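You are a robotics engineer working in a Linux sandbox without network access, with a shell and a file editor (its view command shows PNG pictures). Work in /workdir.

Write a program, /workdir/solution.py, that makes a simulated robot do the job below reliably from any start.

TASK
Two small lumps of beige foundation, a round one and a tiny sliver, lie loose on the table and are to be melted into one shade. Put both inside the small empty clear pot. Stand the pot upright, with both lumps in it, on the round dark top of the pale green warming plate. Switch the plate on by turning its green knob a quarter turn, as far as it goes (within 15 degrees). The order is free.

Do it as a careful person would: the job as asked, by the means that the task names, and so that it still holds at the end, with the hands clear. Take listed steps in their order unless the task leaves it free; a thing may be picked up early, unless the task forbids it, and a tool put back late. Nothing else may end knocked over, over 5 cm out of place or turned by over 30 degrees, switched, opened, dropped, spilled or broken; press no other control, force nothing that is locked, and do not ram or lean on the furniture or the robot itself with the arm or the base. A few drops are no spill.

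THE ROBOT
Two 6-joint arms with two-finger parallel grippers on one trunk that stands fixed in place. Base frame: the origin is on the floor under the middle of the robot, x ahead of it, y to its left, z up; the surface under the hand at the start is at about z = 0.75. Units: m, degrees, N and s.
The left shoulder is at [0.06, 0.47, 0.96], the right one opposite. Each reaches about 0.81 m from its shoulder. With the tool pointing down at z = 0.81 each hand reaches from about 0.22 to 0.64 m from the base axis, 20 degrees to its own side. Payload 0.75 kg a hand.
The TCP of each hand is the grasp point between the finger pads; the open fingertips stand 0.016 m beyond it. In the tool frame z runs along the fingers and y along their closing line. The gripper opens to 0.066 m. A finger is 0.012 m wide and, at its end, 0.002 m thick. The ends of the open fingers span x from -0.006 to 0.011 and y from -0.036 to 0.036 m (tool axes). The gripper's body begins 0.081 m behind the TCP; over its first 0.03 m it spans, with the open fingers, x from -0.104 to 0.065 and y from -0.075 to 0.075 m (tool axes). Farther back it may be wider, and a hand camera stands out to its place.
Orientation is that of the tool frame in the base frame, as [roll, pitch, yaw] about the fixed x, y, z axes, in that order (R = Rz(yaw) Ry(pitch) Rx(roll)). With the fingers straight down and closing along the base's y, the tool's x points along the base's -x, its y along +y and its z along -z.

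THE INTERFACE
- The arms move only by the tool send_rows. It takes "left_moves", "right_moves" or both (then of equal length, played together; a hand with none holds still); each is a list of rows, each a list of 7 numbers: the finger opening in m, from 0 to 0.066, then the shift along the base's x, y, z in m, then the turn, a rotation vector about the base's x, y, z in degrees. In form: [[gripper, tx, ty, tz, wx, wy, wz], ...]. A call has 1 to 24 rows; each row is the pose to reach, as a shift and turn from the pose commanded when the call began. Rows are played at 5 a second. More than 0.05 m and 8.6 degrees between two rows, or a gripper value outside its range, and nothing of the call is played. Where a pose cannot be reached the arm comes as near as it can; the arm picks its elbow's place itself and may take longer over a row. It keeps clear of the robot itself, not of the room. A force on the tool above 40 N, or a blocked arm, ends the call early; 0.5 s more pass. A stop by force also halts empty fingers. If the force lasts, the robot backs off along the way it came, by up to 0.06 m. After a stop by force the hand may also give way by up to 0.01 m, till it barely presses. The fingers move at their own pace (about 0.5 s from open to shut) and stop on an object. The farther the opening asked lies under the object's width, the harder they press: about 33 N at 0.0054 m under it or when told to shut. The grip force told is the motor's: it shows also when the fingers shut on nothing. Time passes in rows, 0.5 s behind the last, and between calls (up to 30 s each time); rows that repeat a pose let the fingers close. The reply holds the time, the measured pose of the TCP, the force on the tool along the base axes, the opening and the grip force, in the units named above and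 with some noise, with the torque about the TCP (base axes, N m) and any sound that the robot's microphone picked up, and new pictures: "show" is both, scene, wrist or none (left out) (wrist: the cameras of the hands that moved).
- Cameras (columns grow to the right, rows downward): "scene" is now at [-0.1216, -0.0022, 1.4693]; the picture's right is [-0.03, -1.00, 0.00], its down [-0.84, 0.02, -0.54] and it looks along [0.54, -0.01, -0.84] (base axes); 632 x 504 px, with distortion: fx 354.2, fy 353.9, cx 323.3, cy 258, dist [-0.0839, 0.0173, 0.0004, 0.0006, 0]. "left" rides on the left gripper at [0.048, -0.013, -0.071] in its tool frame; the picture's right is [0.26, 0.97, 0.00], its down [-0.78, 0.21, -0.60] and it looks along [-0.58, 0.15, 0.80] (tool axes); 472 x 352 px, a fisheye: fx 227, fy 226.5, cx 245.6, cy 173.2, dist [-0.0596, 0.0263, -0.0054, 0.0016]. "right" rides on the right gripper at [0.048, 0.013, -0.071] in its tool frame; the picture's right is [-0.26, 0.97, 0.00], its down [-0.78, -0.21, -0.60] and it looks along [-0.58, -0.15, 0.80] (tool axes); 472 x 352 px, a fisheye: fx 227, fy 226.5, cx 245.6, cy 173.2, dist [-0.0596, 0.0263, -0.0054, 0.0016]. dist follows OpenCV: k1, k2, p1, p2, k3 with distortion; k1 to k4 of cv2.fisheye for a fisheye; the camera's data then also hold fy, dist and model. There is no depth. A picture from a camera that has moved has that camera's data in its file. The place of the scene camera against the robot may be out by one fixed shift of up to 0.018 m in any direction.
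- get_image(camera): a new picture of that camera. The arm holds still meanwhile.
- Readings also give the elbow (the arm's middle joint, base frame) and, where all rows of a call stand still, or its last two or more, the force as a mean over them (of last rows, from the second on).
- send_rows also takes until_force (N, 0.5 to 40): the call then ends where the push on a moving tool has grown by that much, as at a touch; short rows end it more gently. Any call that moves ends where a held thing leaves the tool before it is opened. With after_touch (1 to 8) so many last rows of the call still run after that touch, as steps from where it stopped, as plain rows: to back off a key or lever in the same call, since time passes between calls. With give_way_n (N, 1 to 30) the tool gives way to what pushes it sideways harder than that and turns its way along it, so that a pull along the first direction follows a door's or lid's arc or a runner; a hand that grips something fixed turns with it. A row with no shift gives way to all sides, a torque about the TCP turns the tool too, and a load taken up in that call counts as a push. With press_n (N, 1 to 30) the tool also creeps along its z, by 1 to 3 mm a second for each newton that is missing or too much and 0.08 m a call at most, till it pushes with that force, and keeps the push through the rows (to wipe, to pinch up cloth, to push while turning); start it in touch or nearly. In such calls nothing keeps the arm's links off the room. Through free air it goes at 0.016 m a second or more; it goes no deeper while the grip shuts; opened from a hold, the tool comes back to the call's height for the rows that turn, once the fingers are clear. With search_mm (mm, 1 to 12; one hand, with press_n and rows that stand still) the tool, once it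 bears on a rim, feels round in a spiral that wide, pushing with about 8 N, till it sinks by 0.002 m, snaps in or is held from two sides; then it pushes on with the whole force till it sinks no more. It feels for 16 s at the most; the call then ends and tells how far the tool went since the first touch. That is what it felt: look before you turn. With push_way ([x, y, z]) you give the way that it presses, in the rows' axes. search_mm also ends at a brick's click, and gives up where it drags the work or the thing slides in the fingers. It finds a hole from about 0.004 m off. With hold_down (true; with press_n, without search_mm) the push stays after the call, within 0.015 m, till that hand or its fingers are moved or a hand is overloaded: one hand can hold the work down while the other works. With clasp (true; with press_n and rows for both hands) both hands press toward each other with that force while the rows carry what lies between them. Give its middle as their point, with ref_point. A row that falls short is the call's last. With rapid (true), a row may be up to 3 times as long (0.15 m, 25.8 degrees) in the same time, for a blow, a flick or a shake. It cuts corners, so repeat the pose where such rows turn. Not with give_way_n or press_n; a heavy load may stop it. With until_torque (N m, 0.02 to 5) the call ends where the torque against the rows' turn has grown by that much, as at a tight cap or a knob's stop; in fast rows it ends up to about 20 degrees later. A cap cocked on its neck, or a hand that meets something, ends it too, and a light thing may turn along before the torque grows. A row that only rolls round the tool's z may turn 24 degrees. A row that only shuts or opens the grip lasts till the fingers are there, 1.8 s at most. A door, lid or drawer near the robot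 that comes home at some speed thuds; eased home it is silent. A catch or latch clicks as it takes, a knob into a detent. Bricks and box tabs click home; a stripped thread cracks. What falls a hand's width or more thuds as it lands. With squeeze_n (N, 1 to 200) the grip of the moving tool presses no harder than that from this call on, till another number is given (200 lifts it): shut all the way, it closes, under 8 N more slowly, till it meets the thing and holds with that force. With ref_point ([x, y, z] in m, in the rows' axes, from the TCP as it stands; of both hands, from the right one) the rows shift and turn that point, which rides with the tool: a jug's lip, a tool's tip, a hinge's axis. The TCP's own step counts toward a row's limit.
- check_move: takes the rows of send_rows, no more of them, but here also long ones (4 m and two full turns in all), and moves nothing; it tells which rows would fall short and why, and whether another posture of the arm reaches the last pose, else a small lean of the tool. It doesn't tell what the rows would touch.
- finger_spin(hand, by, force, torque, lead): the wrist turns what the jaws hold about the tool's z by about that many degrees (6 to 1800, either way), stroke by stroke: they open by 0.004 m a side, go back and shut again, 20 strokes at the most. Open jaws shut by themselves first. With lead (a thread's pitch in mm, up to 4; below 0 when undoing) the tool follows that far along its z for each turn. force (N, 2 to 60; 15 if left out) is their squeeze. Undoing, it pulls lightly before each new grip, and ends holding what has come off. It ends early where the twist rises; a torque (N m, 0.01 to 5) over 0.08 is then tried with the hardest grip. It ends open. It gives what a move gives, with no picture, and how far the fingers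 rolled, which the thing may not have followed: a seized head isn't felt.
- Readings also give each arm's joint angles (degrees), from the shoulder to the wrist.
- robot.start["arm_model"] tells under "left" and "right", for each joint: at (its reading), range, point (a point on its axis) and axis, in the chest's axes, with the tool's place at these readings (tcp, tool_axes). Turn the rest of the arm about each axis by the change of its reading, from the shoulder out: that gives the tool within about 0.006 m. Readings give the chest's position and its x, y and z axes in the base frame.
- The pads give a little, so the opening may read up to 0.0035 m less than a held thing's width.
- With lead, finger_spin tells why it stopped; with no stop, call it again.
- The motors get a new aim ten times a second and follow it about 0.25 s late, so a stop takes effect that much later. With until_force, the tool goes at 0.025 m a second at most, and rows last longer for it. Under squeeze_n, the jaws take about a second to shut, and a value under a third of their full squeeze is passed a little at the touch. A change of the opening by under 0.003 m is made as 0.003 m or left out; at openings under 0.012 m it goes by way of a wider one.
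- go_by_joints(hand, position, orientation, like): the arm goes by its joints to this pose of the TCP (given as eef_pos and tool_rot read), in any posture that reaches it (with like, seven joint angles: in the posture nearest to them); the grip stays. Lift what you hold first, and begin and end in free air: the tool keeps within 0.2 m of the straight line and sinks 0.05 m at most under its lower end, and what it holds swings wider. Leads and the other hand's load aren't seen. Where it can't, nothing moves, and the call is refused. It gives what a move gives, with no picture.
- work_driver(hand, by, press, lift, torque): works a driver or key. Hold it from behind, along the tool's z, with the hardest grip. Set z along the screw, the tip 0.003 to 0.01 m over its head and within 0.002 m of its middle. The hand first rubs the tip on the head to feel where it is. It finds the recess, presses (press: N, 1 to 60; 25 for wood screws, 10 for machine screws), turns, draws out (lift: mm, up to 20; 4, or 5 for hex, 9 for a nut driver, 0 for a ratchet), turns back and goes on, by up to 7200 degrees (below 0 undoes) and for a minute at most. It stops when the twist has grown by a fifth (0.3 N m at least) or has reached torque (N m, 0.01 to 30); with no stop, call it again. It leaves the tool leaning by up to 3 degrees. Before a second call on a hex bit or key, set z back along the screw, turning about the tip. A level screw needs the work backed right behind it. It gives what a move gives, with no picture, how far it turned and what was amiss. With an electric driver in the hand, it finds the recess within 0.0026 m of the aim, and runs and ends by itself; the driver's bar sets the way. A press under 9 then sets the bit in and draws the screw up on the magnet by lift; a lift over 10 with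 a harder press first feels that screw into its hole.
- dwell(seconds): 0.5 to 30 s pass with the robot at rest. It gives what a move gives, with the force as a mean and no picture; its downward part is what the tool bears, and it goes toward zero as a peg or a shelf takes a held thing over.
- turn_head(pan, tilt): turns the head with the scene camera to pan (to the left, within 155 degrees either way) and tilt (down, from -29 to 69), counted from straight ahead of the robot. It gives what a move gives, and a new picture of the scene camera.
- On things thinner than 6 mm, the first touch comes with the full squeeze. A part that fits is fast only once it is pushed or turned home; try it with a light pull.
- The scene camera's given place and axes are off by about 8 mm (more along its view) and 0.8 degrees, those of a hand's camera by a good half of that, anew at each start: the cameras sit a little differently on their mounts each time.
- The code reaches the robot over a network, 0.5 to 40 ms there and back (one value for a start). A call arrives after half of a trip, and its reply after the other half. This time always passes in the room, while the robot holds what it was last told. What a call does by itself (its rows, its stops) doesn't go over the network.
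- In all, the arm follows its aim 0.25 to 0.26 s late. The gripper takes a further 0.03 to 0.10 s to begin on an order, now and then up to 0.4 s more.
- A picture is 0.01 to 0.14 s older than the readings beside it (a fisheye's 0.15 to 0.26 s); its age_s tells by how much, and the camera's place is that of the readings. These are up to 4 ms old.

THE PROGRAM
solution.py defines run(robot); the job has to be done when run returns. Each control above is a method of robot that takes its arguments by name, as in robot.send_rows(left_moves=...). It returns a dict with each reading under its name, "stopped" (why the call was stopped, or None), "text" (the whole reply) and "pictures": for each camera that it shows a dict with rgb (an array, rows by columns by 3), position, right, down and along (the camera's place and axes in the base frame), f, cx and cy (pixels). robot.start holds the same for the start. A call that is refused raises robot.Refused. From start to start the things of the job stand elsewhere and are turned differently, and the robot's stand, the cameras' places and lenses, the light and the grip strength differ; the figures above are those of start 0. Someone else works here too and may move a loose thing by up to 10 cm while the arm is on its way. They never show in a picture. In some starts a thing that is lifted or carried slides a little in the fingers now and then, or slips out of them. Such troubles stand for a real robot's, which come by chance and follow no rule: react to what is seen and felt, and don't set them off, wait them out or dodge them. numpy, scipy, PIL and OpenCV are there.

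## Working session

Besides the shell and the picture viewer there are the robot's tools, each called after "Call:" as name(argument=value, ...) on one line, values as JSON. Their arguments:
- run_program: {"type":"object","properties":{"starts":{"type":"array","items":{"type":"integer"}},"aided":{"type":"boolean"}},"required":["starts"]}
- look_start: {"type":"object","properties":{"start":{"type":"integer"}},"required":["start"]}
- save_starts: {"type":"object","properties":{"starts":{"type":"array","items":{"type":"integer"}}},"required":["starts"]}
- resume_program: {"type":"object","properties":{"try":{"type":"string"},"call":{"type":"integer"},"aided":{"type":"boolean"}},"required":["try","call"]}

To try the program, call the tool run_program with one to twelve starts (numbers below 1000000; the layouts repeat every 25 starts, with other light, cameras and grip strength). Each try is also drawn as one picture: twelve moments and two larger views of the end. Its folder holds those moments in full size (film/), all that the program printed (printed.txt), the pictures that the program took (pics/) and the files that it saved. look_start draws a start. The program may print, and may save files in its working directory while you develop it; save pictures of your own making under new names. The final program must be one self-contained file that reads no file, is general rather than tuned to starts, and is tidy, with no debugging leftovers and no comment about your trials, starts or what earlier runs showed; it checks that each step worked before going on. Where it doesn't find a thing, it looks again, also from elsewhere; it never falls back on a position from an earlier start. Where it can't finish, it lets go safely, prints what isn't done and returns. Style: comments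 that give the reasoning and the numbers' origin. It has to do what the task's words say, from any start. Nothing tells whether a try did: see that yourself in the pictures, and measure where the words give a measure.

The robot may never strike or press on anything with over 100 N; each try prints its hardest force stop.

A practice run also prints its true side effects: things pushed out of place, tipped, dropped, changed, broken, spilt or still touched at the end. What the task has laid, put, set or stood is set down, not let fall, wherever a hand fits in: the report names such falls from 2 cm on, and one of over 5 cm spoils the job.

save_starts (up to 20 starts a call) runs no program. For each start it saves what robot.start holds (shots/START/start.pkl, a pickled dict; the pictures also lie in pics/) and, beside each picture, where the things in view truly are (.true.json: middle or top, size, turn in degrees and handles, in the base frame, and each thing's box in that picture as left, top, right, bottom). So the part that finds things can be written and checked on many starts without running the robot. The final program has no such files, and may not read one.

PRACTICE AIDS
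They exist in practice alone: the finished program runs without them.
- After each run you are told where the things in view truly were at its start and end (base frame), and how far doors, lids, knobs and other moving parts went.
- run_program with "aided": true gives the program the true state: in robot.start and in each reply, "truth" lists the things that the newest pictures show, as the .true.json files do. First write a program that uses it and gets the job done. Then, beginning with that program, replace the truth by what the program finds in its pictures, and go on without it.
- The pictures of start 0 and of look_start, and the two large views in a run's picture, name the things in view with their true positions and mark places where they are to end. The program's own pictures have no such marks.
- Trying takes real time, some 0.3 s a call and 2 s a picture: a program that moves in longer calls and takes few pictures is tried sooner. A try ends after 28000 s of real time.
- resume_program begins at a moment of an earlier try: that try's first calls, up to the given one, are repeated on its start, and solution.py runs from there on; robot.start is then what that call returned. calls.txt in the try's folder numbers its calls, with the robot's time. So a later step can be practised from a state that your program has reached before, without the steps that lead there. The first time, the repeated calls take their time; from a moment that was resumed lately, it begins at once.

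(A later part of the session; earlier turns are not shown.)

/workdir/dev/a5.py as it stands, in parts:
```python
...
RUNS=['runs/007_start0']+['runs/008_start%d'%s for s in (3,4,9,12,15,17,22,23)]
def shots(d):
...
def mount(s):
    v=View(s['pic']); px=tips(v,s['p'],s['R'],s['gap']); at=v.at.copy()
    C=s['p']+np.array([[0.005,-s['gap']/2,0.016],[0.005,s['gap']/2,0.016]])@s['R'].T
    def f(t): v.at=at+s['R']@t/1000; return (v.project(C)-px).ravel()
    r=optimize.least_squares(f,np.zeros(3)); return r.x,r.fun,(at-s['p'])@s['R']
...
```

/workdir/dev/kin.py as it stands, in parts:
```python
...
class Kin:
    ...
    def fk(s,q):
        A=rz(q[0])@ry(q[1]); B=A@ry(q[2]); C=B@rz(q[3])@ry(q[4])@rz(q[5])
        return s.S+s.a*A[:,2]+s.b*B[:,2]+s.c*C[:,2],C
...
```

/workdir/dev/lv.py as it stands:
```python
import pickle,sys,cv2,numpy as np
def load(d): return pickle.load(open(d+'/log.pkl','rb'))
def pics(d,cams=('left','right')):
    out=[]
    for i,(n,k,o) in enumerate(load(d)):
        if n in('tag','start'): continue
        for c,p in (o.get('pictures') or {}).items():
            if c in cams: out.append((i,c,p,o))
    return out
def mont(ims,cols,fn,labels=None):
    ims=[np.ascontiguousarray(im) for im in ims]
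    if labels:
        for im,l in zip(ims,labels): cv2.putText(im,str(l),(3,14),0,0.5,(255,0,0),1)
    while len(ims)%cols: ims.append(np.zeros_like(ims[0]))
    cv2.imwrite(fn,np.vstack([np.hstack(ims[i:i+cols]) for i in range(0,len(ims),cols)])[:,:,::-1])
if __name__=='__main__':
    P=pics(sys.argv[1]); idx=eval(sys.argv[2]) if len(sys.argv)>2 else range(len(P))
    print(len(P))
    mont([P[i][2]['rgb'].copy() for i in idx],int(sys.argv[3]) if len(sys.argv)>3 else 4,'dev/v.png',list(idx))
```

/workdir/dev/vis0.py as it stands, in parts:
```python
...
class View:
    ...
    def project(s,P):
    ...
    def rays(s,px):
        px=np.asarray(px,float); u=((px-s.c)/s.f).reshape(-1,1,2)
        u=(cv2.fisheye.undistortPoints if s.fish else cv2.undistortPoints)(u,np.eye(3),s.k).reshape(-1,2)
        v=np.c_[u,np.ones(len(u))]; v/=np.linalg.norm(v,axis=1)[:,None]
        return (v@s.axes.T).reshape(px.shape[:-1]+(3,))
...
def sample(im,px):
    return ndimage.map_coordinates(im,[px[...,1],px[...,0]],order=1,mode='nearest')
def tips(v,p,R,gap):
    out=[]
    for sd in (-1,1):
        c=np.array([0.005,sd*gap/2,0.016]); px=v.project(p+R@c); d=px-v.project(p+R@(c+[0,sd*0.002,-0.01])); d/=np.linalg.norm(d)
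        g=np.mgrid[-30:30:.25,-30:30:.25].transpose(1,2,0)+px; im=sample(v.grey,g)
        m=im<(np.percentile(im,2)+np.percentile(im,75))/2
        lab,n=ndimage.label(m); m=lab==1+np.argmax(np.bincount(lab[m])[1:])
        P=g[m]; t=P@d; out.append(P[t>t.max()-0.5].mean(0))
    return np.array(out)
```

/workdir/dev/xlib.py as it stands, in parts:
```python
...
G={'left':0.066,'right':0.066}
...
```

View /workdir/dev/v.png

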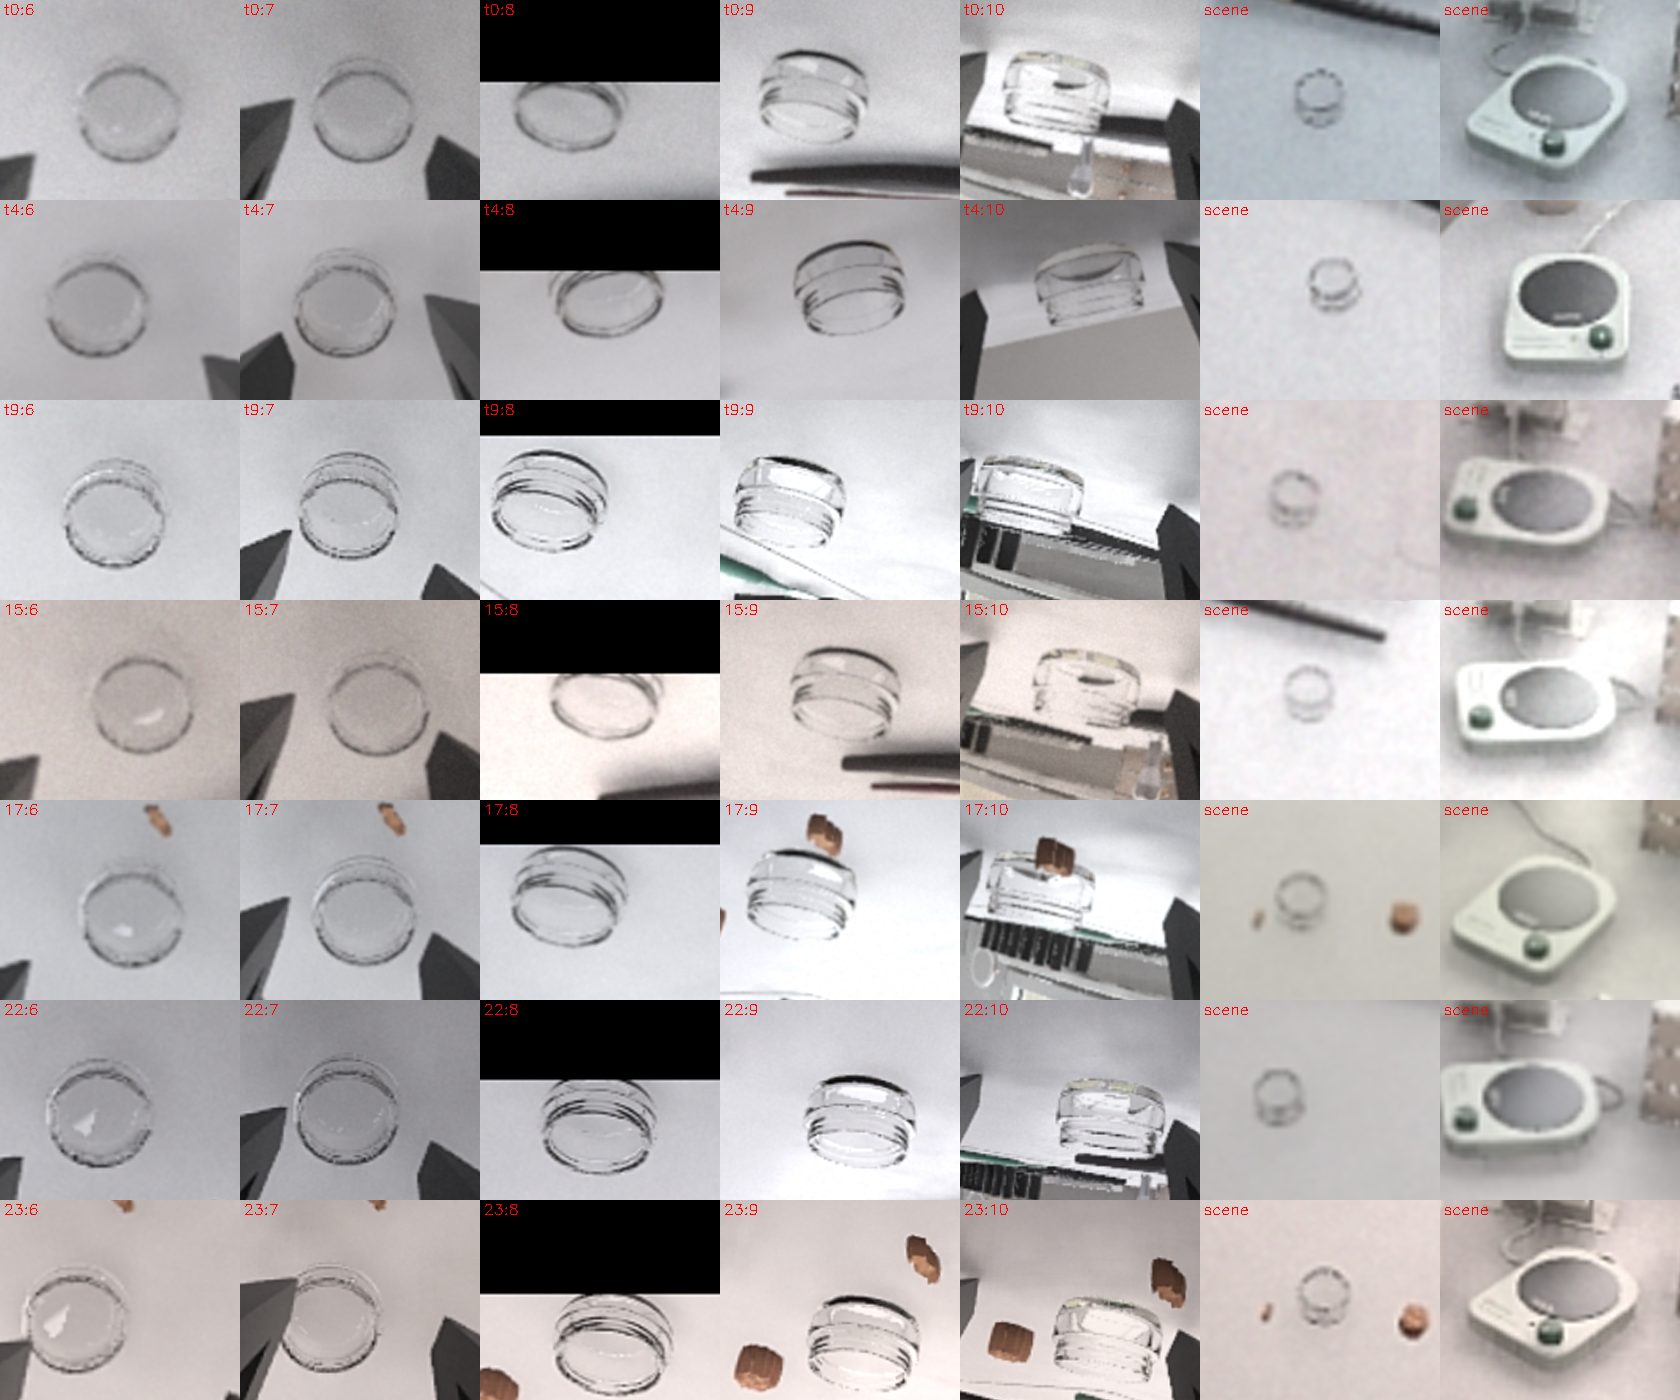

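```bash
cd /workdir; cat >> dev/vis0.py <<'E'
def ring(r,z,n=48,a0=0,a1=2*np.pi):
    a=np.linspace(a0,a1,n,endpoint=False)+(a1-a0)/n/2; return np.c_[r*np.cos(a),r*np.sin(a),np.full(n,z)]
def chroma(v):
    im=cv2.GaussianBlur(v.rgb,(0,0),0.7); b=im[(v.grey>np.percentile(v.grey,55))&(v.rgb.max(2)<250)]
    w=np.median(b/b.mean(1,keepdims=True),0); im=im/w; t=im.sum(2)+30
    return (im[...,0]-im[...,2])/t, (im[...,1]-(0.7*im[...,0]+0.3*im[...,2]))/t
def blob(m,px,thr,rad):
    lab,n=ndimage.label(m>thr); best=None
    for i,sl in enumerate(ndimage.find_objects(lab)):
        yy,xx=np.nonzero(lab[sl]==i+1); P=np.c_[xx+sl[1].start,yy+sl[0].start]
        if len(P)>8 and np.linalg.norm(P.mean(0)-px)<rad and (best is None or len(P)>len(best)): best=P
    return best
def fine_blob(m,P,frac=0.5):
    lo,hi=P.min(0)-3,P.max(0)+4; g=np.mgrid[lo[0]:hi[0]:1/3,lo[1]:hi[1]:1/3].transpose(1,2,0)
    k=sample(m,g)>frac*np.percentile(m[P[:,1],P[:,0]],60); lab,n=ndimage.label(ndimage.binary_opening(k,iterations=2))
    return g[ndimage.binary_fill_holes(lab==1+np.argmax(np.bincount(lab.ravel())[1:]))]
def fit_outline(v,P,c,model):
    U=ring(1,0,24)[:,:2]; h=(P@U.T).max(0)
    r=optimize.least_squares(lambda x:(v.project(c+x/1000+model)@U.T).max(0)-h,np.zeros(3),loss='soft_l1',f_scale=0.5); return c+r.x/1000,r.fun.std()
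def pot_model(v,c):
    d=v.at-c; a=np.arctan2(d[1],d[0]); sl=np.hypot(*d[:2])/np.linalg.norm(d)
    M=np.vstack([ring(0.0133,0.0155,40),ring(0.0135,0.013,40),ring(0.0148,0.0005,20,a-1.2,a+1.2)])
    w=np.r_[np.ones(40),np.full(40,0.6),np.full(20,2.5*sl**2)]; return M,w/w.sum()
def fit_pot(v,c):
    M,w=pot_model(v,c); d=c-v.at; dist=np.linalg.norm(d); ppm=v.f[0]/dist/1000; k=int(5*ppm)|1
    g=cv2.GaussianBlur(v.grey,(0,0),0.8); cl=cv2.morphologyEx(g,cv2.MORPH_CLOSE,cv2.getStructuringElement(cv2.MORPH_ELLIPSE,(k,k)))
    dark=cv2.GaussianBlur(np.sqrt(np.clip((cl-g)/(cl+20),0,0.25)),(0,0),0.5*ppm)
    B=np.linalg.svd(d[None])[2]; G=np.mgrid[-22:23,-22:23].reshape(2,-1).T@B[1:]/1000
    sc=sample(dark,v.project(c+G[:,None]+M))@w; c=c+G[sc.argmax()]
    r=optimize.minimize(lambda x:-sample(dark,v.project(c+x@B/1000+M))@w,np.zeros(3),method='Nelder-Mead',options=dict(initial_simplex=np.vstack([np.zeros(3),np.diag([4,.7,.7])]),xatol=0.05))
    return c+r.x@B/1000,-r.fun,M
def fit_disc(v,c,r=0.043):
    U=ring(1,0,72); g=np.log(cv2.GaussianBlur(v.grey,(0,0),0.8)+20); x=np.zeros(5)
    def pts(x,rr): return c+x[:3]/1000+(U[:,None]*np.atleast_1d(rr)[None,:,None])@Rot.from_rotvec([*x[3:],0],degrees=True).as_matrix().T
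    for w in (0.008,0.005,0.003):
        rr=r+np.linspace(-w,w,41); px=v.project(pts(x,rr)); n=px[:,-1]-px[:,0]; n/=np.linalg.norm(n,axis=1)[:,None]
        e=sample(g,px+n[:,None])-sample(g,px-n[:,None]); i=e.argmax(1); E=px[np.arange(72),i]; ok=(e.max(1)>0.08)&(E>3).all(1)
        res=optimize.least_squares(lambda x:np.r_[((v.project(pts(x,r))[:,0]-E)*n).sum(1)[ok],x[3:]/4],x,loss='cauchy',f_scale=0.5); x=res.x
    return c+x[:3]/1000,x[3:],(np.abs(res.fun)<0.8).sum()/72,pts(x,r)[:,0]
E
cat > dev/a6.py <<'E'
import sys; sys.path.insert(0,'/workdir/dev')
from a5 import *
ims=[];lab=[];ALL={}
KN=np.vstack([ring(0.011,-0.007),ring(0.011,0.007)])
for d in RUNS:
    S=shots(d); t=mount(S[0])[0]/1000; O=[]
    for i,s in enumerate(S):
        v=View(s['pic']); v.at=v.at+s['R']@t; warm,green=chroma(v); T=s['T']; dr=[]
        def add(n,c,true,rng): O.append(dict(i=i,n=n,c=c,true=true,rng=rng,at=v.at,tip=s['p']+0.016*s['R'][:,2],R=s['R'],q=s['q'],K=s['K']))
        if i<len(S)-3:
            for n,sz in (('sand foundation piece',0.0145),('almond foundation piece',0.0072)):
                px=v.project(T[n]); dist=np.linalg.norm(T[n]-v.at); P=blob(warm,px,0.08,227*0.025/dist)
                if P is None or P.min()<3: continue
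                P=fine_blob(warm,P); ro=(P-P.mean(0))*1.5+P.mean(0)
                if ((sample(v.grey,ro)<80)&(sample(warm,ro)<0.03)).any(): continue
                add(n[:2],v.at+v.rays(P.mean(0))*dist,T[n],False)
            c=T['sample pot']-[0,0,0.008]
            if i in (6,7,9) and '12' not in d:
                c2,sc,M=fit_pot(v,c); add('pot',c2,c,True); dr=[v.project(c2+M)]; cen=c2+[0,0,.008]; w=0.03
        else:
            c=T['warming plate knob']; P=fine_blob(green,blob(green,v.project(c),0.025,50)); c2,e=fit_outline(v,P,c,KN); add('knob',c2,c,True)
            c3,tilt,q,pp=fit_disc(v,T['warming plate top']+c2-c)
            if q>0.5: add('disc',c3,T['warming plate top'],True)
            dr=[v.project(c2+KN),v.project(pp)]; cen=(c2+c3)/2; w=0.075
        if dr and i in (7,9,len(S)-2):
            px=v.project(cen); w=227*w/np.linalg.norm(cen-v.at); M=np.array([[2*w/240,0,px[0]-w],[0,2*w/240,px[1]-w*0.83]]); im=cv2.warpAffine(s['pic']['rgb'],M,(240,200),flags=cv2.INTER_CUBIC|cv2.WARP_INVERSE_MAP)
            for p in np.vstack(dr): cv2.circle(im,tuple(np.round((p-M[:,2])/M[0,0]).astype(int)),0,(255,0,0),1)
            ims.append(im); lab.append(d[-2:]+':%d'%i)
    ALL[d]=O
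pickle.dump(ALL,open('dev/obs.pkl','wb'))
mont(ims,7,'dev/v.png',lab)
E
python3 dev/a6.py
cat > dev/a7.py <<'E'
import sys; sys.path.insert(0,'/workdir/dev')
from a5 import *
ALL=pickle.load(open('dev/obs.pkl','rb'))
for d,O in ALL.items():
    def err(x,o):
        K=o['K'];q=o['q']; p,R=K.fk(q); p2,R2=K.fk(q+np.radians(x[:6])); dR=R2@R.T
        return dR,p2-p+x[6:9]/1000+R@x[9:12]/1000,p
    def res1(x,o):
        dR,t,p=err(x,o); c=p+t+dR@(o['c']-p); e=(c-o['true'])*1000; ray=dR@(o['c']-o['at']); ray/=np.linalg.norm(ray); a=e@ray
        return e-a*ray,a
    def f(x): return np.concatenate([np.r_[res1(x,o)[0],res1(x,o)[1]/5*o['rng']] for o in O]+[x[:6]/4,x[6:]/15])
    r=optimize.least_squares(f,np.zeros(12),loss='soft_l1')
    print(d[-7:],r.x.round(1))
    t=''
    for n in ('sa','al','pot','knob','disc'):
        E=[res1(r.x,o) for o in O if o['n']==n]
        if E: t+=' %s %.1f'%(n,np.sqrt(np.mean([e[0]@e[0] for e in E])))+(str(np.round([100*e[1]/np.linalg.norm(o['c']-o['at'])/1000 for e,o in zip(E,[o for o in O if o['n']==n])],1)) if len(n)>2 else '')
    print('   ',t)
    print('    w',*[(o['i'],Rot.from_matrix(err(r.x,o)[0]).as_rotvec(degrees=True).round(1).tolist(),(err(r.x,o)[1]*1000).round().tolist()) for o in {o['i']:o for o in O if o['i'] in (2,3,9,O[-1]['i'])}.values()])
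E
python3 dev/a7.py
```

```text
_start0 [ 0.4 -0.8  0.  -1.5 -0.2  2.3 -1.6  3.1 -4.5  4.7 -1.1 -2.5]
     sa 0.4 al 7.5 pot 0.4[2.6 1.2 5.4] knob 2.4[ 7.1 10.2 10.4] disc 1.9[ -9.5 -10. ]
    w (2, [-1.5, 0.5, -1.0], [-5.0, 4.0, 4.0]) (3, [-1.5, 0.5, -1.0], [-6.0, -0.0, 4.0]) (9, [0.4, -1.6, 0.4], [-0.0, 8.0, -0.0]) (13, [-0.7, -0.8, -1.3], [-4.0, 4.0, 5.0])
_start3 [ 1.3 -0.2  0.8 -4.  -1.4 -0.4 -1.   1.8  6.2  4.3 -1.4  1. ]
     sa 0.9 al 0.7 pot 1.6[3.1 2.3] knob 1.0[17.3 14.6 12. ] disc 2.3[-7.1 -8.2]
    w (2, [-2.4, 2.2, 4.1], [-5.0, 4.0, 3.0]) (3, [-2.4, 2.2, 4.1], [-6.0, 0.0, 3.0]) (9, [-4.2, 0.3, 2.7], [-1.0, 11.0, 2.0]) (10, [-4.2, 0.3, 2.9], [-0.0, 13.0, 2.0])
_start4 [-0.5 -0.1 -0.8  1.7 -0.8 -1.4 -6.9 -3.6 -5.4  3.   1.2 -5.2]
     sa 0.6 al 0.5 pot 1.2[2.8 2.  2.7] knob 0.9[6.2 5.4 4.6] disc 0.8[-6.1 -7.2 -7.8]
    w (2, [2.2, 0.2, -0.0], [-6.0, 2.0, 4.0]) (3, [2.2, 0.2, -0.0], [-7.0, 5.0, 4.0]) (9, [1.2, -1.2, -1.0], [-2.0, -6.0, 3.0]) (13, [2.1, -0.9, 0.6], [-5.0, -0.0, 5.0])
_start9 [  0.6  -1.4   0.3  -2.6   0.8   1.4   1.4   3.9 -14.    3.5   0.6  -7.1]
     sa 1.9 al 0.8 pot 1.0[1.3 2.  0.5] knob 1.3[14.  14.2  9.9] disc 2.0[-10.]
    w (2, [-1.3, 1.6, 0.8], [-2.0, 7.0, 3.0]) (3, [-1.3, 1.6, 0.8], [-5.0, 5.0, 3.0]) (9, [-0.6, 0.2, 1.7], [3.0, 15.0, -2.0]) (13, [-1.8, 0.1, 0.0], [-5.0, 7.0, 4.0])
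start12 [-0.8 -0.5  0.2  1.9  0.8 -0.1  3.7  2.  -2.2  3.4 -1.3  1.5]
     sa 0.8 al 0.4 knob 0.4[8.5 5.9 5.4] disc 0.4[-5.8 -6.9 -6.9]
    w (2, [1.2, -1.1, -1.9], [-1.0, 6.0, -0.0]) (3, [1.2, -1.1, -1.9], [-2.0, 4.0, -1.0]) (13, [1.9, -0.4, -1.0], [-3.0, 2.0, 1.0])
start15 [ 0.2 -0.2 -0.4 -0.7 -1.5  1.3 -7.2  1.1 -1.5  5.  -0.8 -1. ]
     sa 0.9 al 0.4 pot 1.1[3.4 2.4 5.2] knob 1.6[12.9 18.7 16.2] disc 2.1[-7.8 -7.8]
    w (2, [-2.1, -0.6, -0.6], [-6.0, -2.0, 3.0]) (3, [-2.1, -0.6, -0.6], [-8.0, -6.0, 3.0]) (9, [-1.0, -2.0, 0.1], [-4.0, 1.0, 3.0]) (13, [-0.6, -2.1, -0.7], [-5.0, 1.0, 5.0])
start17 [ 0.8 -1.   0.1 -2.6  0.3  0.5 -1.9  1.8 -4.8  4.4  0.2  1.1]
     sa 2.5 al 0.4 pot 1.0[2.6 1.9 6.5] knob 2.3[7.4 8.2 9.8] disc 1.3[-8.2 -8.4]
    w (2, [-1.8, 1.3, 1.7], [-5.0, 4.0, 2.0]) (3, [-1.8, 1.3, 1.7], [-6.0, 1.0, 2.0]) (9, [-1.0, 0.1, 2.8], [6.0, 8.0, -1.0]) (13, [-2.4, 0.3, 0.8], [-3.0, 4.0, 4.0])
start22 [-0.9 -0.3  0.2  2.1 -0.8 -1.2  0.9  5.2  1.   6.1 -1.  -1.4]
     sa 7.3 al 0.5 pot 2.2[ 0.2 -1.1  0.8] knob 1.2[11.8 10.3  9.3] disc 8.2[-4.6]
    w (2, [-0.0, -1.9, -0.8], [-3.0, 8.0, 4.0]) (3, [-0.0, -1.9, -0.8], [-6.0, 3.0, 4.0]) (9, [-1.0, -0.2, -2.2], [-10.0, 0.0, 0.0]) (13, [0.9, -1.3, -0.4], [-5.0, -0.0, 2.0])
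start23 [ -1.1  -1.7   0.7   3.2   2.3  -1.4   6.7  -1.9 -11.    4.2   0.6  -3.2]
     sa 0.9 al 0.5 pot 0.8[1.4 0.1 3.3] knob 0.9[9.1 9.6 8.4]
    w (2, [2.6, -1.2, -1.6], [0.0, 9.0, 2.0]) (3, [2.6, -1.2, -1.6], [-2.0, 6.0, 2.0]) (9, [1.1, 0.7, -3.1], [-10.0, -1.0, -9.0]) (13, [2.5, 0.6, -0.7], [-5.0, -4.0, 0.0])
```

View /workdir/dev/v.png

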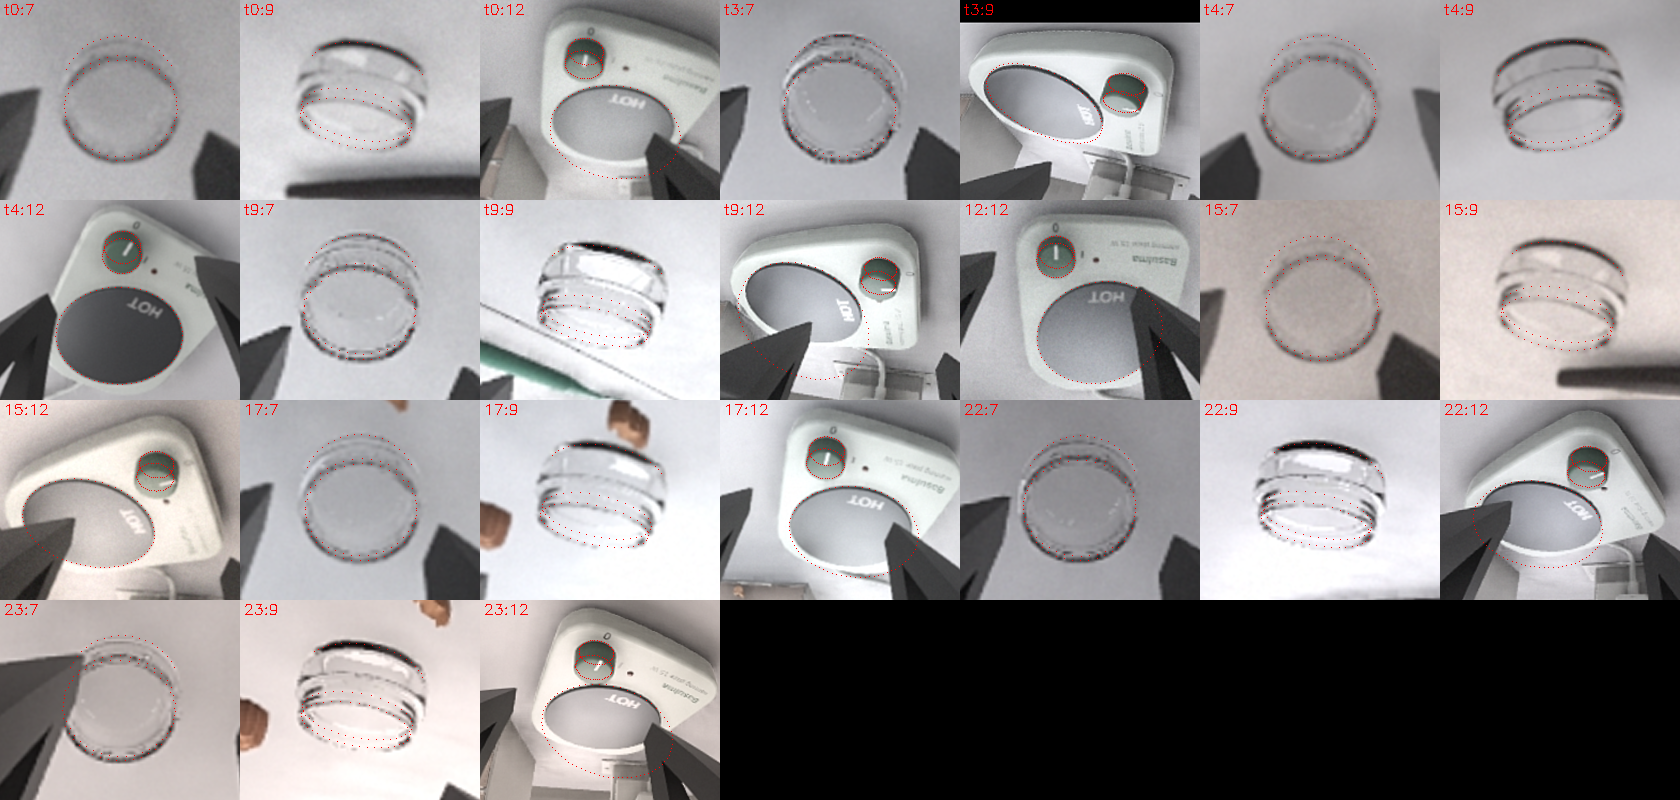

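```bash
cd /workdir; sed -i 's/c=np.array(\[0.005,sd/c=np.array([0.009,sd/' dev/vis0.py; sed -i 's/\[0.005,/[0.009,/g' dev/a5.py; cat > dev/v3.py <<'E'
import sys; sys.path.insert(0,'/workdir/dev')
from a5 import *
ims=[]
for d in (RUNS[1],RUNS[2]):
    s=shots(d)[0]; v=View(s['pic']); v.at=v.at+s['R']@mount(s)[0]/1000
    for sd in (-1,1):
        Z,X=np.mgrid[-0.06:0.025:1/6000,-0.035:0.035:1/6000]
        px=v.project(s['p']+np.stack([X,0*X+sd*s['gap']/2,Z],-1)@s['R'].T).astype(np.float32)
        im=cv2.remap((255*(s['pic']['rgb']/255)**0.6).astype(np.uint8),px[...,0],px[...,1],cv2.INTER_CUBIC)
        im[::60,::4]=(255,0,0); im[::4,30::60]=(255,0,0); im[360,:]=(0,0,255); im[:,210]=(0,0,255); ims.append(im)
mont(ims,4,'dev/v.png')
E
python3 dev/v3.py
```

```text
(no output)
```

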